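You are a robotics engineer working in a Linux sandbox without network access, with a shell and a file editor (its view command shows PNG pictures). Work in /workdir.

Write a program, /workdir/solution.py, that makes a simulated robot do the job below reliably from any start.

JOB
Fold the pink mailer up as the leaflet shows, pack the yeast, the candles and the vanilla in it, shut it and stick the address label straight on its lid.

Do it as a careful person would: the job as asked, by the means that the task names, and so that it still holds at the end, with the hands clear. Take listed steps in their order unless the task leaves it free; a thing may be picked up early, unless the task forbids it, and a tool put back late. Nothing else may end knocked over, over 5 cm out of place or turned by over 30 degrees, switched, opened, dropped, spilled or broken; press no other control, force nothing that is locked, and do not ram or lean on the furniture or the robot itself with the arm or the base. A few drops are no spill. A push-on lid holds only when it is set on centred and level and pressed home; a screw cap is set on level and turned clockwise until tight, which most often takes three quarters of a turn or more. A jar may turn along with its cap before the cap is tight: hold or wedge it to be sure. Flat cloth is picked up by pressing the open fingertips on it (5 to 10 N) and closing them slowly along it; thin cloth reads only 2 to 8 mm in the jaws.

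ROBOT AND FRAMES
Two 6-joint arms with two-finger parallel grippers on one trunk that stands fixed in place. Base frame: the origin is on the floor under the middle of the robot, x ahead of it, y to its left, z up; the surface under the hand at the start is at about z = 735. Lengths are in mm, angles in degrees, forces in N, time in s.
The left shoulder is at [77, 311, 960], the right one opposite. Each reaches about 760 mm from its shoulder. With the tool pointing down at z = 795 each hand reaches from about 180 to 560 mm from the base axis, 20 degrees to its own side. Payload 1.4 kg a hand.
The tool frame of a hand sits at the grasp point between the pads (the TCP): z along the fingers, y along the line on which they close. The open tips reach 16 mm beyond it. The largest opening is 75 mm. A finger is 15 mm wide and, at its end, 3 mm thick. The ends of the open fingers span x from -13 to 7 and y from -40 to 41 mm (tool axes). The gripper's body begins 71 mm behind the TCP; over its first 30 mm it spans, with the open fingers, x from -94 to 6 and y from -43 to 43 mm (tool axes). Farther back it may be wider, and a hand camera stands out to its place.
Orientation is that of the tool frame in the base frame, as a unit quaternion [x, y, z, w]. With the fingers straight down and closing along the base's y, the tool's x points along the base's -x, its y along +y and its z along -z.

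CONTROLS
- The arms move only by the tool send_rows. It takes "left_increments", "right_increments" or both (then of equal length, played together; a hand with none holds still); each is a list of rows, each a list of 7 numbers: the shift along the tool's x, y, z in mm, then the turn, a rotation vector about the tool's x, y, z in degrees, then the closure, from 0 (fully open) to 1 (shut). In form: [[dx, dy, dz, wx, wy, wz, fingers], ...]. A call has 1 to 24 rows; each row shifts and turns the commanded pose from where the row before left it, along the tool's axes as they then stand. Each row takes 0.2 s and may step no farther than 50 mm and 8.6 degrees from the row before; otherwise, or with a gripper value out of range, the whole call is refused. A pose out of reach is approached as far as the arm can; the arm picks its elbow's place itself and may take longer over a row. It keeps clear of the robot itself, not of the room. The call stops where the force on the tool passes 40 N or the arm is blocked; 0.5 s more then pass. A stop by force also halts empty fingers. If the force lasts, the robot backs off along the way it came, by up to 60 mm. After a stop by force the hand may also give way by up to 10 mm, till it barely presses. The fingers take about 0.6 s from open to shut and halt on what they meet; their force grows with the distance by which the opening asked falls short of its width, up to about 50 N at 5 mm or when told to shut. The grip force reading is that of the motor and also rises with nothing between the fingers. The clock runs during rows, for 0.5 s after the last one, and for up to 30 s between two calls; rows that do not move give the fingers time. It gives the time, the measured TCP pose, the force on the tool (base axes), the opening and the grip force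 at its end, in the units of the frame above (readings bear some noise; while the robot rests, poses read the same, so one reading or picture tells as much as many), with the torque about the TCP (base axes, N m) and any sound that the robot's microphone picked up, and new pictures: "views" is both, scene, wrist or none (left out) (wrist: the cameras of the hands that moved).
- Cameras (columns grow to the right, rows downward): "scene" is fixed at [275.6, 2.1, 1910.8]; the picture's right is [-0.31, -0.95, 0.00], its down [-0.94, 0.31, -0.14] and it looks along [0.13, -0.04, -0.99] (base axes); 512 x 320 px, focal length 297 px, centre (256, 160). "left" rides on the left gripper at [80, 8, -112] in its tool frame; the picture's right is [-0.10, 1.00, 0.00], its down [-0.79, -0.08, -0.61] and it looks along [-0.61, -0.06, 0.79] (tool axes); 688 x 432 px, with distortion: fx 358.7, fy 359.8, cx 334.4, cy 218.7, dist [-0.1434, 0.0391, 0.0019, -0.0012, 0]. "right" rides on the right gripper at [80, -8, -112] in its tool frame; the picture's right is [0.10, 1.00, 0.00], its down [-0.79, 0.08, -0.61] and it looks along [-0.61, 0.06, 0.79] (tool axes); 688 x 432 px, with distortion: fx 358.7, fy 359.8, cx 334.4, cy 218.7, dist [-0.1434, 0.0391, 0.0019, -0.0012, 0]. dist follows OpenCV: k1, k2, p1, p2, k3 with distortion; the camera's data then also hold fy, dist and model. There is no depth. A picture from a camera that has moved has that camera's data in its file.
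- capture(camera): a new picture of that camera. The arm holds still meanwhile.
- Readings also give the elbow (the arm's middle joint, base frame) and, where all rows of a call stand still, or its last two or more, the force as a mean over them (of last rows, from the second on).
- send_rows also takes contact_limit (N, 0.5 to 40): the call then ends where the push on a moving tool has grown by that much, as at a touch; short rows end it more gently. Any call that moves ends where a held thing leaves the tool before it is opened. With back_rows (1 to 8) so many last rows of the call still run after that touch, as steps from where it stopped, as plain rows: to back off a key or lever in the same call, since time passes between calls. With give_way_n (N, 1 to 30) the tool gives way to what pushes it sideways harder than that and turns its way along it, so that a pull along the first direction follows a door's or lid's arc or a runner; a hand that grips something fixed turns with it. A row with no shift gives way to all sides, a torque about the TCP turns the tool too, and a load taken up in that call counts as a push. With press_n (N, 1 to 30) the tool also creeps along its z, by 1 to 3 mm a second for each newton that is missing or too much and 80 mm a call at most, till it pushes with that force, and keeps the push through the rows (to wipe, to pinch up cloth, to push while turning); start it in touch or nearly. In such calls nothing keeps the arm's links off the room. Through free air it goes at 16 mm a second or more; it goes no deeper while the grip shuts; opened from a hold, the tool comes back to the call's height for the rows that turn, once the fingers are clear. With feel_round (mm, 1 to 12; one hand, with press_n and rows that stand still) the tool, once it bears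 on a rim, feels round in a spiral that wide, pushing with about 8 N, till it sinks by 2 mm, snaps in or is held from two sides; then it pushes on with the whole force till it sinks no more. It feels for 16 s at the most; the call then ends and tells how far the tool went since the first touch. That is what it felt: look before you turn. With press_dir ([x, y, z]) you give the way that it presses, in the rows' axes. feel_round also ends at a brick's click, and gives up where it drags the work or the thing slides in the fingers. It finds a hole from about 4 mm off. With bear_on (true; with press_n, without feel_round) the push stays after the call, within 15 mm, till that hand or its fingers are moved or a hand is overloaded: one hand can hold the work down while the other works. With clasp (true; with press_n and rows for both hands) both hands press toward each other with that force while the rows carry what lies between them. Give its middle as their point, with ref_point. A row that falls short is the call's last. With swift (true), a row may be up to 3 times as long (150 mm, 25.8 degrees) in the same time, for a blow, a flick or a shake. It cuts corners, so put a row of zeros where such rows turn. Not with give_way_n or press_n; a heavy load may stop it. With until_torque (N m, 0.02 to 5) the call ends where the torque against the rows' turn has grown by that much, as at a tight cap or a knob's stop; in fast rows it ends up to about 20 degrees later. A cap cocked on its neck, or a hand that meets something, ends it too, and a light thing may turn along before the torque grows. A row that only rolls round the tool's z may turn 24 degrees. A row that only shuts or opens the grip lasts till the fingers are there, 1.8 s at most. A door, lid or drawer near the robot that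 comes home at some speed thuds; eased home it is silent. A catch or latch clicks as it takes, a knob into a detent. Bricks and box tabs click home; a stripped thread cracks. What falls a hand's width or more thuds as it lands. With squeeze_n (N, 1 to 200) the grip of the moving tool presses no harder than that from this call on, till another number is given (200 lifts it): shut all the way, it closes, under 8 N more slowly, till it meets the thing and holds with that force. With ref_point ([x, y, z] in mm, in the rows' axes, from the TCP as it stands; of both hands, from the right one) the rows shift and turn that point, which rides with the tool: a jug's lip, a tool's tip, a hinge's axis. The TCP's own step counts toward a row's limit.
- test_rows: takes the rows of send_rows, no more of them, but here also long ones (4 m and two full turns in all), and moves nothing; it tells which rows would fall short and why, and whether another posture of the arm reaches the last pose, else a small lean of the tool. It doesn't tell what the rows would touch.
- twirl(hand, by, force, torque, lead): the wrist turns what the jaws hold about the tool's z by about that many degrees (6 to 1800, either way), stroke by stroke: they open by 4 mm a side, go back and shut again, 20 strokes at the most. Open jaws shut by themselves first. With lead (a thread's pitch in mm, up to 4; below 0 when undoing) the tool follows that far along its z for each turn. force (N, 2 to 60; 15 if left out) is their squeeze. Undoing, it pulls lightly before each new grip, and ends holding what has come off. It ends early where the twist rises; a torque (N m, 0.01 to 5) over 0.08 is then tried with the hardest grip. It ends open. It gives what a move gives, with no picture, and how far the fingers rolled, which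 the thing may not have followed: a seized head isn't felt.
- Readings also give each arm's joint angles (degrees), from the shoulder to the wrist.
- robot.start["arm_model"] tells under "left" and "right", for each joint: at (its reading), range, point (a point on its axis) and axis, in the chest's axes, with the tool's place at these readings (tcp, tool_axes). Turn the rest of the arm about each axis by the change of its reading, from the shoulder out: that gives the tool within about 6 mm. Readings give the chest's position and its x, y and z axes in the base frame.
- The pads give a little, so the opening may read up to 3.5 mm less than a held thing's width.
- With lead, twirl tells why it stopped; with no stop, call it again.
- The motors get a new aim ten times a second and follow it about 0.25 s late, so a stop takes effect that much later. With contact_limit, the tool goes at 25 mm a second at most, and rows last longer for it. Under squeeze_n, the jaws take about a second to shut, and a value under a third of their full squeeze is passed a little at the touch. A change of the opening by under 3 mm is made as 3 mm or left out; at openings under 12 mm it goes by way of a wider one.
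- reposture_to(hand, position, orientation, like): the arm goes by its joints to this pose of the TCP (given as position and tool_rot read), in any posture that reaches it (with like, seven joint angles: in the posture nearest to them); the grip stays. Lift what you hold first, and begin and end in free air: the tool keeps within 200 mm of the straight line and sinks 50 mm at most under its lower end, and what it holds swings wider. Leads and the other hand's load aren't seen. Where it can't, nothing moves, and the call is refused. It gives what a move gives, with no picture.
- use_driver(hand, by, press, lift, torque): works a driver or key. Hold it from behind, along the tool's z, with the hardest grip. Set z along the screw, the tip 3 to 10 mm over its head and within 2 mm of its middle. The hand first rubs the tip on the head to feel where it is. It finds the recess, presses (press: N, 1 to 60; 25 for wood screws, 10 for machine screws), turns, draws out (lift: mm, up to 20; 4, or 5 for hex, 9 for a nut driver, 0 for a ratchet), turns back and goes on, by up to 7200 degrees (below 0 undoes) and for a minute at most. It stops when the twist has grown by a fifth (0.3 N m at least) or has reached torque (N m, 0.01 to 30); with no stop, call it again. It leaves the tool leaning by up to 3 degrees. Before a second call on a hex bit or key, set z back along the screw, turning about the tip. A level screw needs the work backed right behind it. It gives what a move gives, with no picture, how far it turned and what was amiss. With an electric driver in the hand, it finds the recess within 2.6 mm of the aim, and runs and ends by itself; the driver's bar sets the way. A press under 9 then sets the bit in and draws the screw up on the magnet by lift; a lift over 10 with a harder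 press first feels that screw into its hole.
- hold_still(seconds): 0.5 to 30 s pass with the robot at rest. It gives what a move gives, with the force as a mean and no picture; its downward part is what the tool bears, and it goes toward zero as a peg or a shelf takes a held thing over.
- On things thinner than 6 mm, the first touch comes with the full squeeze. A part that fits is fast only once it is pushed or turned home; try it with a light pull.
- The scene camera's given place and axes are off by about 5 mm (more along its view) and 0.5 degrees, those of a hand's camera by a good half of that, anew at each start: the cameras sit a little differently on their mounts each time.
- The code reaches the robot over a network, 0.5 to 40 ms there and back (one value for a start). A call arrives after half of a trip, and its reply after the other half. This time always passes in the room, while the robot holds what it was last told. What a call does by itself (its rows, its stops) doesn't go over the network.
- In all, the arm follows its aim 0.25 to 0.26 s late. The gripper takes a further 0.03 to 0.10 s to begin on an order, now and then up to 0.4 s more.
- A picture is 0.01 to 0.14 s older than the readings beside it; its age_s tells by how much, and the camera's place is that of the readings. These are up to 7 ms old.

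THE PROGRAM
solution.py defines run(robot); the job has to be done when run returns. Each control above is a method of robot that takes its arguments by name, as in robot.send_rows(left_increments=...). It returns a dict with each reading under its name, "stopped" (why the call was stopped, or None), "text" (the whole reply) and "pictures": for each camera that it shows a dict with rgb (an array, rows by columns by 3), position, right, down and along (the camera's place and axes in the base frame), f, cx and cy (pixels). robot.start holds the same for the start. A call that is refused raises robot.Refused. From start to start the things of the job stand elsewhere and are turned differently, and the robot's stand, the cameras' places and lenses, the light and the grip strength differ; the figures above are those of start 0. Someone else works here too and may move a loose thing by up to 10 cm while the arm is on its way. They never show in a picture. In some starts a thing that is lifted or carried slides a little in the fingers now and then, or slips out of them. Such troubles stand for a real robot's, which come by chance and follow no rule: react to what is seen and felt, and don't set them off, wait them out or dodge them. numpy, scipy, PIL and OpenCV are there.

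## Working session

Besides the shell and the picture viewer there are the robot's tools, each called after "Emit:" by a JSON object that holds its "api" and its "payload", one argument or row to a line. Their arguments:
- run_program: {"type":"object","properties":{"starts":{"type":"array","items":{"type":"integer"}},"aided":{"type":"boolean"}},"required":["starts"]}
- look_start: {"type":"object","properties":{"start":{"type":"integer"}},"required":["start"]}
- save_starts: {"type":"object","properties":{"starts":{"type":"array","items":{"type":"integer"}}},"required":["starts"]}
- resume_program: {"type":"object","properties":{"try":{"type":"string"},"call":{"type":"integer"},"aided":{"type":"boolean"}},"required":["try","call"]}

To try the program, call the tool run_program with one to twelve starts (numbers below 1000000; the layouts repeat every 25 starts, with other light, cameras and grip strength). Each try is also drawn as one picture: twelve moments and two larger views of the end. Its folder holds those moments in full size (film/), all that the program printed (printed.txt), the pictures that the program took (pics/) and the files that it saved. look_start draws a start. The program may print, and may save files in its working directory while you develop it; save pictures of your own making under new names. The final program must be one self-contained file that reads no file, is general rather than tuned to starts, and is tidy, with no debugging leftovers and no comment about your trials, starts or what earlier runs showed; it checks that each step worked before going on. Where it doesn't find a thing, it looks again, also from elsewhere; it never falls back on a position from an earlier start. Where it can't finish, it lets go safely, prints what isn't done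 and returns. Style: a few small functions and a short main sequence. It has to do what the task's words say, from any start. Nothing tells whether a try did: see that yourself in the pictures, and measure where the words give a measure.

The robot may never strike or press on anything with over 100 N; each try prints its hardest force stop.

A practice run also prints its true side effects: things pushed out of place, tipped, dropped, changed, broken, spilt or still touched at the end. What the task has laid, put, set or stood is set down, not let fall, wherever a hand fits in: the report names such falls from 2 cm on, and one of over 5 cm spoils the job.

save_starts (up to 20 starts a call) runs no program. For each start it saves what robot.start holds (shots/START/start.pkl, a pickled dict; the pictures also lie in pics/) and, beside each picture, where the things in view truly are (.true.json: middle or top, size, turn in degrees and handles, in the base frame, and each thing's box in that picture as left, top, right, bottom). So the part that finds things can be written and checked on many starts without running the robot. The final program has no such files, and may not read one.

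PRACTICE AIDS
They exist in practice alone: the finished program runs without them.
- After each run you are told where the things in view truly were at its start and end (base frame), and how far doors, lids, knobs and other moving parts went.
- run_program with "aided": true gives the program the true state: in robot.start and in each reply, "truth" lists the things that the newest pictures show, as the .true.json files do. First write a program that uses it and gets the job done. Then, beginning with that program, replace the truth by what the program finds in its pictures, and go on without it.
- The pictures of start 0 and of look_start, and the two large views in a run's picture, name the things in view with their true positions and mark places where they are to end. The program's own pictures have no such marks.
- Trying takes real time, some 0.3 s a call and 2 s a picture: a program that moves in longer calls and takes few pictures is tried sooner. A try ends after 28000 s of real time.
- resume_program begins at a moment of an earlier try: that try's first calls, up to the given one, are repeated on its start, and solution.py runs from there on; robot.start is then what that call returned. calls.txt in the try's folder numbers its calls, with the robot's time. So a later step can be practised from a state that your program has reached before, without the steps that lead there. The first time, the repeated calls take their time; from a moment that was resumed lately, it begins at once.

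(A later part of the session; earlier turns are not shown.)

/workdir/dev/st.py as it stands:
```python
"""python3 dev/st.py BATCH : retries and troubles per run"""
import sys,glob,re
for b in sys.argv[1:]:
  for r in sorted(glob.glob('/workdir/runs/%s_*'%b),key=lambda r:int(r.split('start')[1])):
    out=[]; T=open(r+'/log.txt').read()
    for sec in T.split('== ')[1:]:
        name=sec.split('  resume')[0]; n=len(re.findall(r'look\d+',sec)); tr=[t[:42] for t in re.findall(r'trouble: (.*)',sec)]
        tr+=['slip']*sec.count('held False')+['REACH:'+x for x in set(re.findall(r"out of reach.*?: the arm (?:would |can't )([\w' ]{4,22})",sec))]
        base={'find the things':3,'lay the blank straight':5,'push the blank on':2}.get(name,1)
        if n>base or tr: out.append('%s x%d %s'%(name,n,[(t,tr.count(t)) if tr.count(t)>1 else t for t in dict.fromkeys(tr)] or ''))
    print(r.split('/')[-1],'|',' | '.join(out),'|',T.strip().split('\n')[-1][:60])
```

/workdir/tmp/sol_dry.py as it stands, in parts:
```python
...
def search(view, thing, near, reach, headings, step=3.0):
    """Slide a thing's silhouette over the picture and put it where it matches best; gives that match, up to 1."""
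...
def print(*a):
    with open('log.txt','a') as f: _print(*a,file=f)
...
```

Emit:
{"api": "run_program", "payload": {
  "starts": [50,51,52,54,55,57,60,63,66,67,70,71],
  "aided": true
}}

```text
start 50: the program ran to its end; ended at 1762 s after 1104 calls; force stops 1, the hardest at 49 N; side effects: none; picture: runs/093_start50/film.png
truly, at the start (base frame, mm): pink mailer middle [450.0, -136.0, 736.0], turned -52.0 degrees; yeast middle [465.0, 204.0, 745.0], turned 171.0 degrees; pink mailer inside top [454.0, -133.0, 738.0], turned -52.0 degrees; candles middle [534.0, 195.0, 744.0], turned -178.0 degrees; vanilla middle [336.0, 235.0, 744.0], turned 178.0 degrees; address label middle [385.0, -446.0, 810.0], turned -125.0 degrees; pink mailer front wall middle [375.0, -195.0, 736.0], turned to 0.0 degrees (shut 90.0, open 0.0); pink mailer left front ear middle [300.0, -97.0, 736.0], turned to -0.0 degrees (shut 90.0, open 0.0); pink mailer right front ear middle [451.0, -291.0, 736.0], turned to -0.0 degrees (shut 90.0, open 0.0); pink mailer left outer wall middle [369.0, -31.0, 736.0], turned to 0.0 degrees (shut 90.0, open 0.0); pink mailer right outer wall middle [532.0, -241.0, 736.0], turned to 0.0 degrees (shut 90.0, open 0.0); pink mailer left wall top middle [345.0, -1.0, 736.0], turned to 0.0 degrees (shut 90.0, open 0.0); pink mailer back wall middle [526.0, -77.0, 736.0], turned to -0.0 degrees (shut 90.0, open 0.0); pink mailer right wall top middle [555.0, -270.0, 736.0], turned to 0.0 degrees (shut 90.0, open 0.0); pink mailer left inner wall middle [322.0, 28.0, 736.0], turned to 0.0 degrees (shut 90.0, open 0.0); pink mailer left back ear middle [450.0, 19.0, 736.0], turned to 0.0 degrees (shut 90.0, open 0.0)
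truly, at the end (base frame, mm): pink mailer middle [452.0, -32.0, 736.0], turned -67.0 degrees; address label middle [451.0, -39.0, 805.0], turned -71.0 degrees; label feeder middle [418.0, -470.0, 772.0], turned -125.0 degrees
truly, parts that move: pink mailer front wall turns from 90 (shut) to 0 (open) degrees: 0 at the start, 0 to 147 on the way, 89.3 at the end; pink mailer left front ear turns from 90 (shut) to 0 (open) degrees: -0 at the start, -27.9 to 155.4 on the way, 89.5 at the end; pink mailer right front ear turns from 90 (shut) to 0 (open) degrees: -0 at the start, -27.9 to 154.8 on the way, 89.5 at the end; pink mailer left outer wall turns from 90 (shut) to 0 (open) degrees: 0 at the start, -0.1 to 90.5 on the way, 89.6 at the end; pink mailer right outer wall turns from 90 (shut) to 0 (open) degrees: 0 at the start, -0.8 to 90.5 on the way, 89.6 at the end; pink mailer left wall top turns from 90 (shut) to 0 (open) degrees: 0 at the start, -0.6 to 91.9 on the way, 89.5 at the end; pink mailer back wall turns from 90 (shut) to 0 (open) degrees: -0 at the start, -0 to 111.7 on the way, 91.1 at the end; pink mailer right wall top turns from 90 (shut) to 0 (open) degrees: 0 at the start, -0.5 to 93.3 on the way, 91.9 at the end

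start 51: the program ran to its end; ended at 1455 s after 924 calls; force stops 0; side effects: none; picture: runs/093_start51/film.png
truly, at the start (base frame, mm): pink mailer middle [391.0, -69.0, 736.0], turned -83.0 degrees; yeast middle [578.0, 170.0, 745.0], turned 99.0 degrees; pink mailer inside top [395.0, -68.0, 738.0], turned -83.0 degrees; candles middle [449.0, 262.0, 744.0], turned 11.0 degrees; vanilla middle [396.0, 413.0, 744.0], turned -90.0 degrees; address label middle [490.0, -453.0, 810.0], turned -80.0 degrees; pink mailer front wall middle [296.0, -80.0, 736.0], turned to 0.0 degrees (shut 90.0, open 0.0); pink mailer right front ear middle [311.0, -202.0, 736.0], turned to -0.0 degrees (shut 90.0, open 0.0); pink mailer left inner wall middle [367.0, 138.0, 736.0], turned to 0.0 degrees (shut 90.0, open 0.0); pink mailer right outer wall middle [407.0, -201.0, 736.0], turned to 0.0 degrees (shut 90.0, open 0.0); pink mailer left wall top middle [372.0, 101.0, 736.0], turned to 0.0 degrees (shut 90.0, open 0.0); pink mailer right wall top middle [411.0, -239.0, 736.0], turned to 0.0 degrees (shut 90.0, open 0.0); pink mailer left outer wall middle [376.0, 63.0, 736.0], turned to 0.0 degrees (shut 90.0, open 0.0); pink mailer left front ear middle [283.0, 42.0, 736.0], turned to -0.0 degrees (shut 90.0, open 0.0); pink mailer right inner wall middle [415.0, -276.0, 736.0], turned to 0.0 degrees (shut 90.0, open 0.0); pink mailer back wall middle [487.0, -58.0, 736.0], turned to -0.0 degrees (shut 90.0, open 0.0)
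truly, at the end (base frame, mm): pink mailer middle [464.0, -21.0, 736.0], turned -70.0 degrees; address label middle [473.0, -42.0, 805.0], turned -70.0 degrees; label feeder middle [530.0, -446.0, 772.0], turned -80.0 degrees
truly, parts that move: pink mailer front wall turns from 90 (shut) to 0 (open) degrees: 0 at the start, 0 to 143.7 on the way, 89.3 at the end; pink mailer right front ear turns from 90 (shut) to 0 (open) degrees: -0 at the start, -20 to 155.3 on the way, 89.5 at the end; pink mailer left inner wall turns from 90 (shut) to 0 (open) degrees: 0 at the start, 0 to 137 on the way, 89.8 at the end; pink mailer right outer wall turns from 90 (shut) to 0 (open) degrees: 0 at the start, -0.9 to 90.5 on the way, 89.6 at the end; pink mailer left wall top turns from 90 (shut) to 0 (open) degrees: 0 at the start, 0 to 91.8 on the way, 89.6 at the end; pink mailer right wall top turns from 90 (shut) to 0 (open) degrees: 0 at the start, 0 to 93.2 on the way, 92.1 at the end; pink mailer left outer wall turns from 90 (shut) to 0 (open) degrees: 0 at the start, -0.1 to 90.4 on the way, 89.6 at the end; pink mailer left front ear turns from 90 (shut) to 0 (open) degrees: -0 at the start, -20 to 154.8 on the way, 89.5 at the end

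start 52: the program ran to its end; ended at 1519 s after 974 calls; force stops 0; side effects: none; picture: runs/093_start52/film.png
truly, at the start (base frame, mm): pink mailer middle [309.0, -169.0, 736.0], turned -77.0 degrees; yeast middle [358.0, 117.0, 745.0], turned 114.0 degrees; pink mailer inside top [313.0, -168.0, 738.0], turned -77.0 degrees; candles middle [503.0, 75.0, 744.0], turned 116.0 degrees; vanilla middle [468.0, 225.0, 744.0], turned -129.0 degrees; address label middle [524.0, -518.0, 810.0], turned -114.0 degrees; pink mailer right outer wall middle [339.0, -298.0, 736.0], turned to 0.0 degrees (shut 90.0, open 0.0); pink mailer right wall top middle [348.0, -335.0, 736.0], turned to 0.0 degrees (shut 90.0, open 0.0); pink mailer right back ear middle [429.0, -267.0, 736.0], turned to 0.0 degrees (shut 90.0, open 0.0); pink mailer right front ear middle [245.0, -310.0, 736.0], turned to -0.0 degrees (shut 90.0, open 0.0); pink mailer right inner wall middle [356.0, -372.0, 736.0], turned to 0.0 degrees (shut 90.0, open 0.0); pink mailer back wall middle [403.0, -147.0, 736.0], turned to -0.0 degrees (shut 90.0, open 0.0); pink mailer front wall middle [216.0, -190.0, 736.0], turned to 0.0 degrees (shut 90.0, open 0.0); pink mailer left inner wall middle [263.0, 34.0, 736.0], turned to 0.0 degrees (shut 90.0, open 0.0); pink mailer left wall top middle [271.0, -2.0, 736.0], turned to 0.0 degrees (shut 90.0, open 0.0); pink mailer left outer wall middle [279.0, -39.0, 736.0], turned to 0.0 degrees (shut 90.0, open 0.0)
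truly, at the end (base frame, mm): pink mailer middle [462.0, -28.0, 736.0], turned -64.0 degrees; address label middle [475.0, -45.0, 805.0], turned -65.0 degrees; label feeder middle [561.0, -535.0, 772.0], turned -114.0 degrees
truly, parts that move: pink mailer right outer wall turns from 90 (shut) to 0 (open) degrees: 0 at the start, -0.6 to 90.5 on the way, 89.6 at the end; pink mailer right wall top turns from 90 (shut) to 0 (open) degrees: 0 at the start, 0 to 92.6 on the way, 91.6 at the end; pink mailer right back ear turns from 90 (shut) to 0 (open) degrees: 0 at the start, -2.2 to 154.3 on the way, 89.6 at the end; pink mailer right front ear turns from 90 (shut) to 0 (open) degrees: -0 at the start, -15.8 to 155.1 on the way, 89.5 at the end; pink mailer right inner wall turns from 90 (shut) to 0 (open) degrees: 0 at the start, 0 to 137.1 on the way, 87.8 at the end; pink mailer back wall turns from 90 (shut) to 0 (open) degrees: -0 at the start, -0 to 111.2 on the way, 91.1 at the end; pink mailer front wall turns from 90 (shut) to 0 (open) degrees: 0 at the start, 0 to 142.2 on the way, 89.3 at the end; pink mailer left inner wall turns from 90 (shut) to 0 (open) degrees: 0 at the start, 0 to 134.6 on the way, 89.6 at the end

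start 54: the program ran to its end; ended at 1549 s after 996 calls; force stops 0; side effects: none; picture: runs/093_start54/film.png
truly, at the start (base frame, mm): pink mailer middle [399.0, -134.0, 736.0], turned -99.0 degrees; yeast middle [363.0, 223.0, 745.0], turned 1.0 degrees; pink mailer inside top [403.0, -135.0, 738.0], turned -99.0 degrees; candles middle [603.0, 79.0, 744.0], turned 158.0 degrees; vanilla middle [546.0, 172.0, 744.0], turned -99.0 degrees; address label middle [614.0, -447.0, 810.0], turned -73.0 degrees; pink mailer front wall middle [305.0, -119.0, 736.0], turned to 0.0 degrees (shut 90.0, open 0.0); pink mailer right outer wall middle [378.0, -266.0, 736.0], turned to 0.0 degrees (shut 90.0, open 0.0); pink mailer right front ear middle [286.0, -240.0, 736.0], turned to 0.0 degrees (shut 90.0, open 0.0); pink mailer right wall top middle [372.0, -303.0, 736.0], turned to 0.0 degrees (shut 90.0, open 0.0); pink mailer back wall middle [494.0, -150.0, 736.0], turned to -0.0 degrees (shut 90.0, open 0.0); pink mailer right back ear middle [473.0, -270.0, 736.0], turned to 0.0 degrees (shut 90.0, open 0.0); pink mailer right inner wall middle [366.0, -340.0, 736.0], turned to 0.0 degrees (shut 90.0, open 0.0); pink mailer left front ear middle [325.0, 2.0, 736.0], turned to 0.0 degrees (shut 90.0, open 0.0); pink mailer left outer wall middle [420.0, -3.0, 736.0], turned to 0.0 degrees (shut 90.0, open 0.0); pink mailer left back ear middle [512.0, -28.0, 736.0], turned to 0.0 degrees (shut 90.0, open 0.0)
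truly, at the end (base frame, mm): address label middle [471.0, -17.0, 805.0], turned -66.0 degrees
truly, parts that move: pink mailer front wall turns from 90 (shut) to 0 (open) degrees: 0 at the start, 0 to 147.3 on the way, 89.3 at the end; pink mailer right outer wall turns from 90 (shut) to 0 (open) degrees: 0 at the start, -0.8 to 90.5 on the way, 89.6 at the end; pink mailer right front ear turns from 90 (shut) to 0 (open) degrees: 0 at the start, -28.4 to 155 on the way, 89.5 at the end; pink mailer right wall top turns from 90 (shut) to 0 (open) degrees: 0 at the start, -0.2 to 92.9 on the way, 91.5 at the end; pink mailer back wall turns from 90 (shut) to 0 (open) degrees: -0 at the start, -0 to 111.4 on the way, 91.1 at the end; pink mailer right back ear turns from 90 (shut) to 0 (open) degrees: 0 at the start, -1.4 to 152.5 on the way, 89.6 at the end; pink mailer right inner wall turns from 90 (shut) to 0 (open) degrees: 0 at the start, 0 to 136.8 on the way, 87.9 at the end; pink mailer left front ear turns from 90 (shut) to 0 (open) degrees: 0 at the start, -28.4 to 154.4 on the way, 89.5 at the end

start 55: the program ran to its end; ended at 1450 s after 924 calls; force stops 0; side effects: none; picture: runs/093_start55/film.png
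truly, at the start (base frame, mm): pink mailer middle [363.0, -24.0, 736.0], turned -100.0 degrees; yeast middle [548.0, 262.0, 745.0], turned 13.0 degrees; pink mailer inside top [367.0, -25.0, 738.0], turned -100.0 degrees; candles middle [566.0, 140.0, 744.0], turned 83.0 degrees; vanilla middle [385.0, 369.0, 744.0], turned 170.0 degrees; address label middle [566.0, -453.0, 810.0], turned -100.0 degrees; pink mailer left front ear middle [291.0, 113.0, 736.0], turned to -0.0 degrees (shut 90.0, open 0.0); pink mailer left wall top middle [393.0, 144.0, 736.0], turned to 0.0 degrees (shut 90.0, open 0.0); pink mailer left outer wall middle [386.0, 107.0, 736.0], turned to 0.0 degrees (shut 90.0, open 0.0); pink mailer right front ear middle [249.0, -129.0, 736.0], turned to -0.0 degrees (shut 90.0, open 0.0); pink mailer left inner wall middle [399.0, 181.0, 736.0], turned to 0.0 degrees (shut 90.0, open 0.0); pink mailer front wall middle [269.0, -8.0, 736.0], turned to 0.0 degrees (shut 90.0, open 0.0); pink mailer right outer wall middle [341.0, -155.0, 736.0], turned to 0.0 degrees (shut 90.0, open 0.0); pink mailer right wall top middle [334.0, -193.0, 736.0], turned to 0.0 degrees (shut 90.0, open 0.0); pink mailer right inner wall middle [328.0, -229.0, 736.0], turned to 0.0 degrees (shut 90.0, open 0.0); pink mailer left back ear middle [478.0, 80.0, 736.0], turned to 0.0 degrees (shut 90.0, open 0.0)
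truly, at the end (base frame, mm): pink mailer middle [470.0, -24.0, 736.0], turned -63.0 degrees; address label middle [483.0, -43.0, 805.0], turned -64.0 degrees
truly, parts that move: pink mailer left front ear turns from 90 (shut) to 0 (open) degrees: -0 at the start, -28.5 to 154.3 on the way, 89.5 at the end; pink mailer left wall top turns from 90 (shut) to 0 (open) degrees: 0 at the start, 0 to 92.2 on the way, 89.8 at the end; pink mailer left outer wall turns from 90 (shut) to 0 (open) degrees: 0 at the start, 0 to 90.5 on the way, 89.6 at the end; pink mailer right front ear turns from 90 (shut) to 0 (open) degrees: -0 at the start, -28.5 to 154.6 on the way, 89.5 at the end; pink mailer left inner wall turns from 90 (shut) to 0 (open) degrees: 0 at the start, 0 to 136.4 on the way, 89.6 at the end; pink mailer front wall turns from 90 (shut) to 0 (open) degrees: 0 at the start, 0 to 147.3 on the way, 89.3 at the end; pink mailer right outer wall turns from 90 (shut) to 0 (open) degrees: 0 at the start, -0.8 to 90.5 on the way, 89.6 at the end; pink mailer right wall top turns from 90 (shut) to 0 (open) degrees: 0 at the start, -0.5 to 93.4 on the way, 92.2 at the end

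start 57: the program ran to its end; ended at 1459 s after 932 calls; force stops 0; side effects: none; picture: runs/093_start57/film.png
truly, at the start (base frame, mm): pink mailer middle [452.0, -126.0, 736.0], turned -113.0 degrees; yeast middle [469.0, 168.0, 745.0], turned -178.0 degrees; pink mailer inside top [456.0, -127.0, 738.0], turned -113.0 degrees; candles middle [558.0, 294.0, 744.0], turned 99.0 degrees; vanilla middle [409.0, 275.0, 744.0], turned -66.0 degrees; address label middle [447.0, -478.0, 810.0], turned -94.0 degrees; pink mailer front wall middle [364.0, -89.0, 736.0], turned to 0.0 degrees (shut 90.0, open 0.0); pink mailer right front ear middle [318.0, -202.0, 736.0], turned to -0.0 degrees (shut 90.0, open 0.0); pink mailer left front ear middle [412.0, 24.0, 736.0], turned to -0.0 degrees (shut 90.0, open 0.0); pink mailer right outer wall middle [401.0, -248.0, 736.0], turned to 0.0 degrees (shut 90.0, open 0.0); pink mailer right wall top middle [386.0, -283.0, 736.0], turned to 0.0 degrees (shut 90.0, open 0.0); pink mailer right inner wall middle [372.0, -318.0, 736.0], turned to 0.0 degrees (shut 90.0, open 0.0); pink mailer left wall top middle [518.0, 32.0, 736.0], turned to 0.0 degrees (shut 90.0, open 0.0); pink mailer left outer wall middle [504.0, -3.0, 736.0], turned to 0.0 degrees (shut 90.0, open 0.0); pink mailer left inner wall middle [533.0, 66.0, 736.0], turned to 0.0 degrees (shut 90.0, open 0.0); pink mailer back wall middle [541.0, -163.0, 736.0], turned to -0.0 degrees (shut 90.0, open 0.0)
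truly, at the end (base frame, mm): pink mailer middle [464.0, -36.0, 736.0], turned -67.0 degrees; address label middle [473.0, -56.0, 805.0], turned -68.0 degrees; label feeder middle [488.0, -480.0, 772.0], turned -94.0 degrees
truly, parts that move: pink mailer front wall turns from 90 (shut) to 0 (open) degrees: 0 at the start, 0 to 147.4 on the way, 89.3 at the end; pink mailer right front ear turns from 90 (shut) to 0 (open) degrees: -0 at the start, -29.2 to 155.2 on the way, 89.5 at the end; pink mailer left front ear turns from 90 (shut) to 0 (open) degrees: -0 at the start, -29.2 to 155.5 on the way, 89.5 at the end; pink mailer right outer wall turns from 90 (shut) to 0 (open) degrees: 0 at the start, -0.5 to 90.5 on the way, 89.6 at the end; pink mailer right wall top turns from 90 (shut) to 0 (open) degrees: 0 at the start, -0.5 to 93 on the way, 92 at the end; pink mailer right inner wall turns from 90 (shut) to 0 (open) degrees: 0 at the start, 0 to 137 on the way, 87.4 at the end; pink mailer left wall top turns from 90 (shut) to 0 (open) degrees: 0 at the start, -0.6 to 92.3 on the way, 89.9 at the end; pink mailer left outer wall turns from 90 (shut) to 0 (open) degrees: 0 at the start, -0.1 to 90.5 on the way, 89.6 at the end

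start 60: the program ran to its end; ended at 1593 s after 1019 calls; force stops 0; side effects: none; picture: runs/093_start60/film.png
truly, at the start (base frame, mm): pink mailer middle [457.0, -227.0, 736.0], turned 28.0 degrees; yeast middle [320.0, 173.0, 745.0], turned -141.0 degrees; pink mailer inside top [455.0, -223.0, 738.0], turned 28.0 degrees; candles middle [419.0, 194.0, 744.0], turned 1.0 degrees; vanilla middle [576.0, 197.0, 744.0], turned 154.0 degrees; address label middle [385.0, -492.0, 810.0], turned -118.0 degrees; pink mailer left back ear middle [305.0, -201.0, 736.0], turned to 0.0 degrees (shut 90.0, open 0.0); pink mailer tuck flap middle [324.0, 21.0, 736.0], turned to 0.0 degrees (shut 90.0, open 0.0); pink mailer left outer wall middle [340.0, -290.0, 736.0], turned to 0.0 degrees (shut 90.0, open 0.0); pink mailer left wall top middle [307.0, -308.0, 736.0], turned to 0.0 degrees (shut 90.0, open 0.0); pink mailer left inner wall middle [274.0, -325.0, 736.0], turned to 0.0 degrees (shut 90.0, open 0.0); pink mailer back wall middle [412.0, -142.0, 736.0], turned to -0.0 degrees (shut 90.0, open 0.0); pink mailer left lid wing middle [268.0, -112.0, 736.0], turned to 0.0 degrees (shut 90.0, open 0.0); pink mailer lid middle [367.0, -59.0, 736.0], turned to -0.0 degrees (shut 90.0, open 0.0); pink mailer left front ear middle [394.0, -368.0, 736.0], turned to -0.0 degrees (shut 90.0, open 0.0); pink mailer right lid wing middle [466.0, -5.0, 736.0], turned to 0.0 degrees (shut 90.0, open 0.0)
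truly, at the end (base frame, mm): pink mailer middle [454.0, -27.0, 736.0], turned -69.0 degrees; address label middle [464.0, -45.0, 805.0], turned -69.0 degrees; label feeder middle [421.0, -511.0, 772.0], turned -118.0 degrees
truly, parts that move: pink mailer left back ear turns from 90 (shut) to 0 (open) degrees: 0 at the start, -1.5 to 156.7 on the way, 89.6 at the end; pink mailer tuck flap turns from 90 (shut) to 0 (open) degrees: 0 at the start, -0.4 to 118.3 on the way, 88.5 at the end; pink mailer left outer wall turns from 90 (shut) to 0 (open) degrees: 0 at the start, -0.1 to 90.4 on the way, 89.6 at the end; pink mailer left wall top turns from 90 (shut) to 0 (open) degrees: 0 at the start, -0.4 to 92.1 on the way, 90 at the end; pink mailer left inner wall turns from 90 (shut) to 0 (open) degrees: 0 at the start, 0 to 136.4 on the way, 89.4 at the end; pink mailer back wall turns from 90 (shut) to 0 (open) degrees: -0 at the start, -0 to 109 on the way, 91.1 at the end; pink mailer left lid wing turns from 90 (shut) to 0 (open) degrees: 0 at the start, 0 to 164.6 on the way, 91.9 at the end; pink mailer lid turns from 90 (shut) to 0 (open) degrees: -0 at the start, -32 to 91.5 on the way, 91.1 at the end

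start 63: the program ran to its end; ended at 1656 s after 1046 calls; force stops 0; side effects: none; picture: runs/093_start63/film.png
truly, at the start (base frame, mm): pink mailer middle [372.0, -216.0, 736.0], turned -63.0 degrees; yeast middle [324.0, 123.0, 745.0], turned 178.0 degrees; pink mailer inside top [376.0, -214.0, 738.0], turned -63.0 degrees; candles middle [503.0, 85.0, 744.0], turned 140.0 degrees; vanilla middle [411.0, 217.0, 744.0], turned 141.0 degrees; address label middle [526.0, -568.0, 810.0], turned -94.0 degrees; pink mailer left inner wall middle [277.0, -30.0, 736.0], turned to 0.0 degrees (shut 90.0, open 0.0); pink mailer left wall top middle [294.0, -63.0, 736.0], turned to 0.0 degrees (shut 90.0, open 0.0); pink mailer left outer wall middle [312.0, -97.0, 736.0], turned to 0.0 degrees (shut 90.0, open 0.0); pink mailer left back ear middle [401.0, -63.0, 736.0], turned to 0.0 degrees (shut 90.0, open 0.0); pink mailer left front ear middle [232.0, -150.0, 736.0], turned to -0.0 degrees (shut 90.0, open 0.0); pink mailer front wall middle [287.0, -259.0, 736.0], turned to 0.0 degrees (shut 90.0, open 0.0); pink mailer left lid wing middle [491.0, -28.0, 736.0], turned to 0.0 degrees (shut 90.0, open 0.0); pink mailer right front ear middle [344.0, -368.0, 736.0], turned to -0.0 degrees (shut 90.0, open 0.0); pink mailer right outer wall middle [433.0, -334.0, 736.0], turned to 0.0 degrees (shut 90.0, open 0.0); pink mailer back wall middle [458.0, -172.0, 736.0], turned to -0.0 degrees (shut 90.0, open 0.0)
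truly, at the end (base frame, mm): pink mailer middle [471.0, -25.0, 736.0], turned -67.0 degrees; address label middle [481.0, -45.0, 805.0], turned -68.0 degrees; label feeder middle [566.0, -570.0, 772.0], turned -94.0 degrees
truly, parts that move: pink mailer left inner wall turns from 90 (shut) to 0 (open) degrees: 0 at the start, 0 to 137.4 on the way, 90.2 at the end; pink mailer left wall top turns from 90 (shut) to 0 (open) degrees: 0 at the start, -0.1 to 91.6 on the way, 89.2 at the end; pink mailer left outer wall turns from 90 (shut) to 0 (open) degrees: 0 at the start, -0.1 to 90.4 on the way, 89.6 at the end; pink mailer left back ear turns from 90 (shut) to 0 (open) degrees: 0 at the start, -5.1 to 153.9 on the way, 89.6 at the end; pink mailer left front ear turns from 90 (shut) to 0 (open) degrees: -0 at the start, -19.2 to 154.7 on the way, 89.5 at the end; pink mailer front wall turns from 90 (shut) to 0 (open) degrees: 0 at the start, 0 to 143.4 on the way, 89.3 at the end; pink mailer left lid wing turns from 90 (shut) to 0 (open) degrees: 0 at the start, 0 to 164.2 on the way, 91.2 at the end; pink mailer right front ear turns from 90 (shut) to 0 (open) degrees: -0 at the start, -19.2 to 155.1 on the way, 89.5 at the end

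start 66: the program ran to its end; ended at 1459 s after 948 calls; force stops 0; side effects: none; picture: runs/093_start66/film.png
truly, at the start (base frame, mm): pink mailer middle [423.0, -97.0, 736.0], turned -66.0 degrees; yeast middle [325.0, 271.0, 745.0], turned 148.0 degrees; pink mailer inside top [426.0, -95.0, 738.0], turned -66.0 degrees; candles middle [470.0, 403.0, 744.0], turned -42.0 degrees; vanilla middle [480.0, 281.0, 744.0], turned -64.0 degrees; address label middle [447.0, -411.0, 810.0], turned -126.0 degrees; label feeder middle [480.0, -435.0, 772.0], turned -126.0 degrees; pink mailer right front ear middle [386.0, -247.0, 736.0], turned to -0.0 degrees (shut 90.0, open 0.0); pink mailer right inner wall middle [508.0, -286.0, 736.0], turned to 0.0 degrees (shut 90.0, open 0.0); pink mailer right wall top middle [492.0, -252.0, 736.0], turned to 0.0 degrees (shut 90.0, open 0.0); pink mailer right outer wall middle [477.0, -218.0, 736.0], turned to 0.0 degrees (shut 90.0, open 0.0); pink mailer front wall middle [335.0, -136.0, 736.0], turned to 0.0 degrees (shut 90.0, open 0.0)
truly, at the end (base frame, mm): pink mailer middle [461.0, 4.0, 736.0], turned -69.0 degrees; address label middle [470.0, -14.0, 805.0], turned -71.0 degrees; label feeder middle [480.0, -435.0, 772.0], turned -126.0 degrees
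truly, parts that move: pink mailer right front ear turns from 90 (shut) to 0 (open) degrees: -0 at the start, -32.6 to 154.5 on the way, 89.5 at the end; pink mailer right inner wall turns from 90 (shut) to 0 (open) degrees: 0 at the start, -0.1 to 136.2 on the way, 87.7 at the end; pink mailer right wall top turns from 90 (shut) to 0 (open) degrees: 0 at the start, -0.1 to 93 on the way, 91.7 at the end; pink mailer right outer wall turns from 90 (shut) to 0 (open) degrees: 0 at the start, -0.5 to 90.5 on the way, 89.6 at the end; pink mailer front wall turns from 90 (shut) to 0 (open) degrees: 0 at the start, 0 to 148.2 on the way, 89.3 at the end; pink mailer left outer wall turns from 90 (shut) to 0 (open) degrees: 0 at the start, -0.1 to 90.5 on the way, 89.6 at the end; pink mailer left front ear turns from 90 (shut) to 0 (open) degrees: -0 at the start, -32.6 to 154.2 on the way, 89.5 at the end; pink mailer left wall top turns from 90 (shut) to 0 (open) degrees: 0 at the start, 0 to 92.1 on the way, 89.3 at the end

start 67: the program ran to its end; ended at 1472 s after 959 calls; force stops 0; side effects: none; picture: runs/093_start67/film.png
truly, at the start (base frame, mm): pink mailer middle [386.0, -38.0, 736.0], turned -91.0 degrees; yeast middle [507.0, 184.0, 745.0], turned 140.0 degrees; pink mailer inside top [390.0, -38.0, 738.0], turned -91.0 degrees; candles middle [479.0, 285.0, 744.0], turned 82.0 degrees; vanilla middle [474.0, 392.0, 744.0], turned 102.0 degrees; address label middle [432.0, -404.0, 810.0], turned -98.0 degrees; label feeder middle [472.0, -409.0, 772.0], turned -98.0 degrees; pink mailer right inner wall middle [383.0, -246.0, 736.0], turned to 0.0 degrees (shut 90.0, open 0.0); pink mailer right wall top middle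 [383.0, -209.0, 736.0], turned to 0.0 degrees (shut 90.0, open 0.0); pink mailer right front ear middle [289.0, -159.0, 736.0], turned to -0.0 degrees (shut 90.0, open 0.0); pink mailer right outer wall middle [384.0, -171.0, 736.0], turned to 0.0 degrees (shut 90.0, open 0.0); pink mailer right back ear middle [479.0, -162.0, 736.0], turned to 0.0 degrees (shut 90.0, open 0.0); pink mailer left inner wall middle [389.0, 170.0, 736.0], turned to 0.0 degrees (shut 90.0, open 0.0)
truly, at the end (base frame, mm): pink mailer middle [459.0, 15.0, 736.0], turned -67.0 degrees; address label middle [471.0, -6.0, 805.0], turned -67.0 degrees; label feeder middle [472.0, -409.0, 772.0], turned -98.0 degrees
truly, parts that move: pink mailer right inner wall turns from 90 (shut) to 0 (open) degrees: 0 at the start, 0 to 137.1 on the way, 87.8 at the end; pink mailer right wall top turns from 90 (shut) to 0 (open) degrees: 0 at the start, -0.1 to 93 on the way, 91.7 at the end; pink mailer right front ear turns from 90 (shut) to 0 (open) degrees: -0 at the start, -26.2 to 155.6 on the way, 89.5 at the end; pink mailer right outer wall turns from 90 (shut) to 0 (open) degrees: 0 at the start, -0.1 to 90.5 on the way, 89.6 at the end; pink mailer right back ear turns from 90 (shut) to 0 (open) degrees: 0 at the start, -1.8 to 153.1 on the way, 89.6 at the end; pink mailer left inner wall turns from 90 (shut) to 0 (open) degrees: 0 at the start, 0 to 137.8 on the way, 89.5 at the end; pink mailer front wall turns from 90 (shut) to 0 (open) degrees: 0 at the start, 0 to 145.9 on the way, 89.3 at the end; pink mailer back wall turns from 90 (shut) to 0 (open) degrees: -0 at the start, -0 to 110.2 on the way, 91 at the end

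start 70: the program ran to its end; ended at 1548 s after 974 calls; force stops 0; side effects: none; picture: runs/093_start70/film.png
truly, at the start (base frame, mm): pink mailer middle [342.0, -192.0, 736.0], turned -112.0 degrees; yeast middle [298.0, 50.0, 745.0], turned -136.0 degrees; pink mailer inside top [346.0, -194.0, 738.0], turned -112.0 degrees; candles middle [451.0, 266.0, 744.0], turned 44.0 degrees; vanilla middle [283.0, 217.0, 744.0], turned 24.0 degrees; address label middle [473.0, -581.0, 810.0], turned -92.0 degrees; pink mailer left front ear middle [300.0, -43.0, 736.0], turned to -0.0 degrees (shut 90.0, open 0.0); pink mailer right outer wall middle [293.0, -316.0, 736.0], turned to 0.0 degrees (shut 90.0, open 0.0); pink mailer front wall middle [253.0, -157.0, 736.0], turned to 0.0 degrees (shut 90.0, open 0.0); pink mailer back wall middle [431.0, -228.0, 736.0], turned to -0.0 degrees (shut 90.0, open 0.0); pink mailer right front ear middle [209.0, -271.0, 736.0], turned to -0.0 degrees (shut 90.0, open 0.0); pink mailer right back ear middle [384.0, -341.0, 736.0], turned to 0.0 degrees (shut 90.0, open 0.0); pink mailer right wall top middle [279.0, -351.0, 736.0], turned to 0.0 degrees (shut 90.0, open 0.0); pink mailer left wall top middle [406.0, -34.0, 736.0], turned to 0.0 degrees (shut 90.0, open 0.0); pink mailer left inner wall middle [420.0, 1.0, 736.0], turned to 0.0 degrees (shut 90.0, open 0.0); pink mailer left outer wall middle [392.0, -69.0, 736.0], turned to 0.0 degrees (shut 90.0, open 0.0)
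truly, at the end (base frame, mm): pink mailer middle [450.0, -37.0, 736.0], turned -69.0 degrees; address label middle [459.0, -58.0, 805.0], turned -71.0 degrees; label feeder middle [514.0, -582.0, 772.0], turned -92.0 degrees
truly, parts that move: pink mailer left front ear turns from 90 (shut) to 0 (open) degrees: -0 at the start, -24.8 to 155.3 on the way, 89.5 at the end; pink mailer right outer wall turns from 90 (shut) to 0 (open) degrees: 0 at the start, -1.2 to 90.5 on the way, 89.6 at the end; pink mailer front wall turns from 90 (shut) to 0 (open) degrees: 0 at the start, 0 to 145.4 on the way, 89.3 at the end; pink mailer back wall turns from 90 (shut) to 0 (open) degrees: -0 at the start, -0 to 110.7 on the way, 91.1 at the end; pink mailer right front ear turns from 90 (shut) to 0 (open) degrees: -0 at the start, -24.8 to 155.1 on the way, 89.5 at the end; pink mailer right back ear turns from 90 (shut) to 0 (open) degrees: 0 at the start, -1.4 to 152.5 on the way, 89.6 at the end; pink mailer right wall top turns from 90 (shut) to 0 (open) degrees: 0 at the start, -0.1 to 92 on the way, 91 at the end; pink mailer left wall top turns from 90 (shut) to 0 (open) degrees: 0 at the start, 0 to 92.6 on the way, 90.1 at the end

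start 71: the program ran to its end; ended at 1806 s after 1162 calls; force stops 0; side effects: none; picture: runs/093_start71/film.png
truly, at the start (base frame, mm): pink mailer middle [421.0, -56.0, 736.0], turned -98.0 degrees; yeast middle [366.0, 287.0, 745.0], turned -111.0 degrees; pink mailer inside top [425.0, -57.0, 738.0], turned -98.0 degrees; candles middle [562.0, 166.0, 744.0], turned -168.0 degrees; vanilla middle [502.0, 378.0, 744.0], turned 163.0 degrees; address label middle [392.0, -428.0, 810.0], turned -68.0 degrees; pink mailer right front ear middle [310.0, -165.0, 736.0], turned to -0.0 degrees (shut 90.0, open 0.0); pink mailer front wall middle [326.0, -43.0, 736.0], turned to 0.0 degrees (shut 90.0, open 0.0); pink mailer left inner wall middle [449.0, 150.0, 736.0], turned to 0.0 degrees (shut 90.0, open 0.0); pink mailer right outer wall middle [403.0, -188.0, 736.0], turned to 0.0 degrees (shut 90.0, open 0.0); pink mailer left wall top middle [444.0, 113.0, 736.0], turned to 0.0 degrees (shut 90.0, open 0.0); pink mailer right wall top middle [398.0, -225.0, 736.0], turned to 0.0 degrees (shut 90.0, open 0.0); pink mailer left front ear middle [344.0, 78.0, 736.0], turned to -0.0 degrees (shut 90.0, open 0.0); pink mailer right inner wall middle [393.0, -262.0, 736.0], turned to 0.0 degrees (shut 90.0, open 0.0); pink mailer left outer wall middle [439.0, 76.0, 736.0], turned to 0.0 degrees (shut 90.0, open 0.0); pink mailer right back ear middle [498.0, -190.0, 736.0], turned to 0.0 degrees (shut 90.0, open 0.0)
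truly, at the end (base frame, mm): pink mailer middle [460.0, 18.0, 736.0], turned -65.0 degrees; address label middle [472.0, -2.0, 805.0], turned -66.0 degrees; label feeder middle [429.0, -413.0, 772.0], turned -68.0 degrees
truly, parts that move: pink mailer right front ear turns from 90 (shut) to 0 (open) degrees: -0 at the start, -25.6 to 155.7 on the way, 89.5 at the end; pink mailer front wall turns from 90 (shut) to 0 (open) degrees: 0 at the start, 0 to 145.7 on the way, 89.3 at the end; pink mailer left inner wall turns from 90 (shut) to 0 (open) degrees: 0 at the start, 0 to 136.9 on the way, 89.5 at the end; pink mailer right outer wall turns from 90 (shut) to 0 (open) degrees: 0 at the start, -0.1 to 90.5 on the way, 89.6 at the end; pink mailer left wall top turns from 90 (shut) to 0 (open) degrees: 0 at the start, 0 to 92.5 on the way, 89.9 at the end; pink mailer right wall top turns from 90 (shut) to 0 (open) degrees: 0 at the start, 0 to 92.6 on the way, 91.1 at the end; pink mailer left front ear turns from 90 (shut) to 0 (open) degrees: -0 at the start, -25.6 to 153.1 on the way, 89.5 at the end; pink mailer right inner wall turns from 90 (shut) to 0 (open) degrees: 0 at the start, 0 to 136.8 on the way, 88.3 at the end
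```

```bash
cd /workdir; cp -r src src_093; python3 dev/st.py 093 | cut -c1-420; sed -n '/== stick on/,$p' runs/093_start50/log.txt | cut -c1-150; for d in runs/093_start*; do grep stuck $d/log.txt | sed -E 's/.*off/off/' ; done
```

```text
093_start50 | lift the lid x6 [('the back wall slipped out of the fingers', 4), 'stopped in row 13 (right hand): the force ', ('slip', 4)] | shut the lid x3  | turn the box x2  | END t=1762 M464,-41 y23 t0
093_start51 | lift the lid x2 ['the back wall slipped out of the fingers', 'slip'] | turn the box x2  | END t=1455 M457,-16 y21 t0
093_start52 | lift the lid x2 ['the back wall slipped out of the fingers', 'slip'] | turn the box x2  | END t=1519 M467,-24 y26 t0
093_start54 | pack the cartons x2 ['the left hand came down on something'] | turn the box x2  | END t=1549 M460,4 y24 t0
093_start55 | turn the box x2  | END t=1450 M467,-12 y27 t0
093_start57 | turn the box x2  | END t=1459 M461,-24 y22 t0
093_start60 | lay the blank straight x8  | turn the box x2  | END t=1593 M460,-21 y21 t0
093_start63 | lift the lid x4 [('the back wall slipped out of the fingers', 3), ('slip', 3)] | crease the front wall x2 ['slip'] | turn the box x2  | END t=1656 M477,-31 y23 t0
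093_start66 | turn the box x2  | END t=1459 M469,-1 y21 t0
093_start67 | crease the front wall x2  | pack the cartons x2 ['the left hand came down on something'] | turn the box x2  | END t=1472 M444,17 y23 t0
093_start70 | lift the lid x2 ['the back wall slipped out of the fingers', 'slip'] | turn the box x2  | END t=1548 M457,-30 y21 t0
093_start71 | lift the lid x2 ['the back wall slipped out of the fingers', 'slip'] | crease the front wall x2 ['slip'] | raise the front wall x5  | shut the lid x4 ['the lid did not follow the fingers'] | turn the box x2  | END t=1806 M443,19 y25 t0
== stick on the label  resume call 1049  t=1661
  #1052 label address label est [ 394.1 -457.7  -35.3] off [-2. -3.] -0.2 z 810.0 tilt 0 w 75.0 inbox [-231.9 -357.6] -59
skew [ 0. -0. 24.]
  #1056 at tip [-28.9   1.6  77.8] F [ 0.3 -0.8 -0.5] w 30.0 [-0.1  3.6 78. ] yaw 0.2 tilt 0 [810.0, 816.0]
  #1057 shut tip [-23.9   4.3  85.3] F [ 0.1 -0.7  0.6] w 0.3 [ 4.2  7.9 88. ] yaw 9.2 tilt 12 [810.0, 837.0]
  #1058 peel tip [-10.    0.1 113.6] F [-0.7 -0.6 -2.2] w 0.3 [ 15.2   0.9 103. ] yaw 9.2 tilt 34 [810.0, 866.0]
  #1059 peeled tip [  7.3   0.9 155.1] F [ 0.1 -0.6 -1.9] w 0.3 [ 26.1  -2.4 136. ] yaw 9.2 tilt 48 [834.0, 908.0]
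  #1063 over tip [  1.7   0.5 145.7] F [ 1.1  1.4 -1. ] w 0.3 [ 20.8   1.5 126. ] yaw 10.2 tilt 49 [824.0, 898.0]
hanging [ -6.6   5.6 -10. ] [ 96.7  47.3 -12.9]
  #1068 over tip [ -3.5   6.5 147.1] F [-1.2 -0.1  0.6] w 0.3 [ 14.8   1.4 129. ] yaw -0.7 tilt 49 [826.0, 901.0]
hanging [-0.5  3.4 -0. ] [ 99.7  46.9 -13.6]
  #1074 laid tip [-29.5  15.   84.8] F [ 0.2 -0.7  1.6] w 0.3 [-0.9 14.3 86. ] yaw 0.4 tilt 16 [805.0, 838.0]
  #1079 pinned tip [28.2  0.1 77.7] F [ 1.1  0.  10.9] w 0.0 [-1.3 13.4 87. ] yaw -0.6 tilt 16 [805.0, 838.0]
  #1082 off tip [-76.8  15.8 168.7] F [ 0.6 -1.1 -1.3] w 20.3 [-6.6 13.5 72. ] yaw -4.6 tilt 4 [805.0, 809.0]
  #1094 dabbed tip [-45.6   1.8 162.6] F [ 2.3 -0.3 -1.1] w 0.0 [-10.9   8.8  70. ] yaw -4.6 tilt 2 [803.0, 807.0]
#1101 look37 [464.2 -40.3  23.1] off [0.7 0.4 0.2] F=89 B=91 lid=91 flap=88 eLF=90 eLB=90 wL=91 Lo=90 Lt=90 Li=90 eRF=90 eRB=90 wR=92 Ro=90 Rt=92 Ri=8
  #1104 stuck address label est [461.7 -46.5  19.3] off [-0.8  1.2] 0.4 z 805.0 tilt 2 w 75.0 inbox [-3.7 -6.1] -4
END t=1762 M464,-41 y23 t0
off [-0.8  1.2] 0.4 z 805.0 tilt 2 w 75.0 inbox [-3.7 -6.1] -4
off [ 1.1 -0.7] -0.3 z 805.0 tilt 2 w 75.0 inbox [  1.7 -22.5] -0
off [-1.6  0.4] 0.7 z 805.0 tilt 2 w 74.4 inbox [  4.2 -21. ] -1
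off [0.5 0.2] -0.9 z 805.0 tilt 2 w 74.5 inbox [  2.3 -21.8] 0
off [ 1.1 -0.7] -0.1 z 805.0 tilt 2 w 75.0 inbox [  3.  -22.8] -1
off [1.  0.4] 1.1 z 805.0 tilt 2 w 75.0 inbox [  0.5 -21.9] -1
off [-0.9 -0.3] -0.4 z 805.0 tilt 2 w 75.0 inbox [  2.8 -20.4] -0
off [-0.6  1.6] 0.1 z 805.0 tilt 2 w 74.8 inbox [  1.3 -22.3] -1
off [-1.2  0.5] -0.4 z 805.0 tilt 2 w 75.0 inbox [  2.2 -20.7] -2
off [0.3 0.3] -1.0 z 805.0 tilt 2 w 74.9 inbox [  3. -24.] 0
off [0.6 0.8] 0.2 z 805.0 tilt 2 w 74.7 inbox [  0.6 -22.2] -2
off [0.1 0.4] 0.7 z 805.0 tilt 2 w 74.9 inbox [  2.4 -23.2] -1
```

```bash
cd /workdir && cat > dev/cr.py <<'E'
import sys,glob,re
for d in sorted(glob.glob('/workdir/runs/%s_*'%sys.argv[1])):
    step=None; cur=[]; out=[]
    for l in open(d+'/log.txt'):
        if l.startswith('=='): step=l[3:].split('  ')[0]
        if step not in sys.argv[2:]: continue
        m=re.search(r'(pinched|begun|rolled) (.) tip (\S+) err (\S+) F (\S+) w (\S+)',l)
        if m:
            a=re.search(r' %s=(\S+)'%{'lift the lid':'B','crease the front wall':'F','crease the left wall':'Li','crease the right wall':'Ri'}[step],l)
            if m[1]=='pinched': cur=[m[2],'e'+m[4],'F'+m[5].split(',')[2]]; out.append(cur)
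            cur.append('%.0f/%s'%(float(m[6]),a[1] if a else 0))
    print(d[-2:],' | '.join(' '.join(c) for c in out))
E
python3 dev/cr.py 093 'lift the lid'; python3 dev/cr.py 093 'crease the front wall';  python3 dev/cr.py 093 'crease the left wall' | head -5; sed -n '/== lift the lid/,/== push/p' runs/093_start50/log.txt | grep -v -E 'begun|pinched|held|rolled' | cut -c1-140 | head -12
```

```text
50 r e9,-1,3 F27 66/0 58/0 58/0 58/0 58/0 58/0 56/0 | r e-7,3,3 F29 67/0 67/3 67/6 66/8 66/12 66/16 56/0 | r e6,-2,3 F25 67/0 57/0 56/0 56/0 56/0 56/0 55/0 | r e2,0,4 F25 57/0 56/0 56/0 56/0 56/0 55/0 54/0 | r e-4,1,3 F29 68/0 67/5 67/7 67/10 67/14 67/19 62/52
51 r e-1,0,-0 F26 65/0 65/4 65/6 65/9 65/12 64/16 56/0 | r e-5,0,-0 F24 68/0 67/4 65/7 65/9 65/13 62/17 61/51
52 r e-3,-1,3 F26 65/0 65/4 65/6 64/9 64/12 64/17 55/0 | r e-3,1,2 F23 62/0 61/3 61/6 61/9 61/13 61/17 62/52
54 r e-3,3,3 F27 66/0 66/4 66/6 66/9 65/12 62/17 61/51
55 r e-1,-3,3 F25 63/0 63/4 63/6 63/9 63/12 62/16 62/51
57 r e-1,2,3 F27 65/0 64/4 64/6 64/8 64/12 64/16 61/51
60 r e0,-2,4 F25 64/0 64/4 63/7 63/10 63/13 63/18 62/52
63 r e-3,2,-1 F25 67/0 65/4 65/6 64/8 64/12 57/0 56/0 | r e-6,0,-1 F25 66/0 65/4 65/6 65/8 65/12 64/17 55/0 | r e3,1,-1 F25 58/0 58/0 58/0 58/0 58/0 57/0 56/0 | r e-5,2,-1 F25 66/0 66/3 66/6 65/9 63/12 62/17 61/50
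66 r e-3,2,4 F26 67/0 66/4 66/7 66/10 66/13 65/17 62/51
67 l e-4,2,2 F26 65/0 65/4 65/6 65/9 64/13 64/17 61/50
70 r e-4,2,5 F30 65/0 65/4 65/6 65/9 65/12 56/0 54/0 | r e-6,2,5 F29 64/0 64/3 64/6 64/9 63/12 63/16 61/52
71 l e4,1,-1 F22 58/0 56/0 56/0 56/0 56/0 56/0 55/0 | l e-2,-2,-1 F23 70/0 70/3 70/5 69/8 69/12 64/16 61/49
50 r e-0,1,0 F28 70/0 70/4 70/8 70/11 70/15 69/21 65/44
51 r e-2,0,-1 F22 70/0 70/4 70/7 69/10 68/14 65/19 64/42
52 r e-4,1,0 F27 71/0 71/4 71/7 71/10 69/14 66/19 65/43
54 r e-0,5,-2 F26 69/0 69/4 69/7 69/10 69/14 67/20 64/44
55 r e-5,4,0 F28 70/0 70/3 70/7 69/10 69/14 65/19 65/42
57 r e-3,2,0 F26 69/0 69/5 69/8 69/11 68/15 67/20 65/44
60 r e-3,5,-0 F24 70/0 70/4 67/7 67/10 67/14 66/19 65/43
63 r e-4,-0,-2 F22 68/0 68/4 68/7 68/10 67/14 60/0 59/0 | r e-4,5,-3 F25 67/0 67/4 67/6 67/9 67/13 65/18 65/41
66 r e-3,4,-0 F27 70/0 70/4 70/7 70/10 70/14 68/19 65/43
67 l e-5,0,-1 F24 71/0 71/4 71/8 71/10 71/15 66/19 65/43 | l e-1,0,1 F24 68/15 68/18 68/21 67/25 67/28 64/34 63/57
70 r e-3,4,1 F28 71/0 71/3 71/6 71/9 70/14 66/18 65/42
71 l e-8,-3,-4 F22 62/0 62/5 62/7 62/10 62/13 60/0 59/0 | l e-2,-5,-0 F21 66/0 66/3 66/6 66/9 66/13 65/18 65/39
50 l e-8,1,-2 F24 68/0 67/4 67/7 67/10 67/13 65/19 63/45
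51 l e-8,-1,-2 F25 70/0 70/4 70/6 70/8 70/12 70/15 62/44
52 l e-4,3,1 F26 68/0 68/4 68/7 68/9 68/13 64/19 62/44
54 l e-9,2,-1 F27 73/0 70/3 70/6 69/9 69/12 69/16 63/45
55 l e-6,1,0 F25 69/0 69/3 69/6 66/10 66/13 64/19 62/44
== lift the lid  resume call 290  t=428
trouble: the back wall slipped out of the fingers
#312 look11 [389.3 -48.2   1.7] off [-0.2 -0.6 -0.2] Li=21 Ri=22 
trouble: the back wall slipped out of the fingers
#335 look12 [389.1 -48.1   1.9] off [-0.5 -0.4  0. ] Li=21 Ri=22 
  #340 TEXT stopped in row 13 (right hand): the force on the tool passed its limit at 49 N (the readings are from after the stop); the comma
trouble: stopped in row 13 (right hand): the force on the tool passed its limit at 49 N (the readings are from after the stop); the commande
#351 look13 [390.2 -48.7   2.4] off [-0.4 -1.   0.4] Li=21 Ri=22 
trouble: the back wall slipped out of the fingers
#374 look14 [390.7 -49.1   2.8] off [-0.9 -0.5 -0.1] Li=21 Ri=22 
trouble: the back wall slipped out of the fingers
#397 look15 [394.6 -48.4   2.7] off [-0.9 -0.8 -0.3] Li=21 Ri=22 
```

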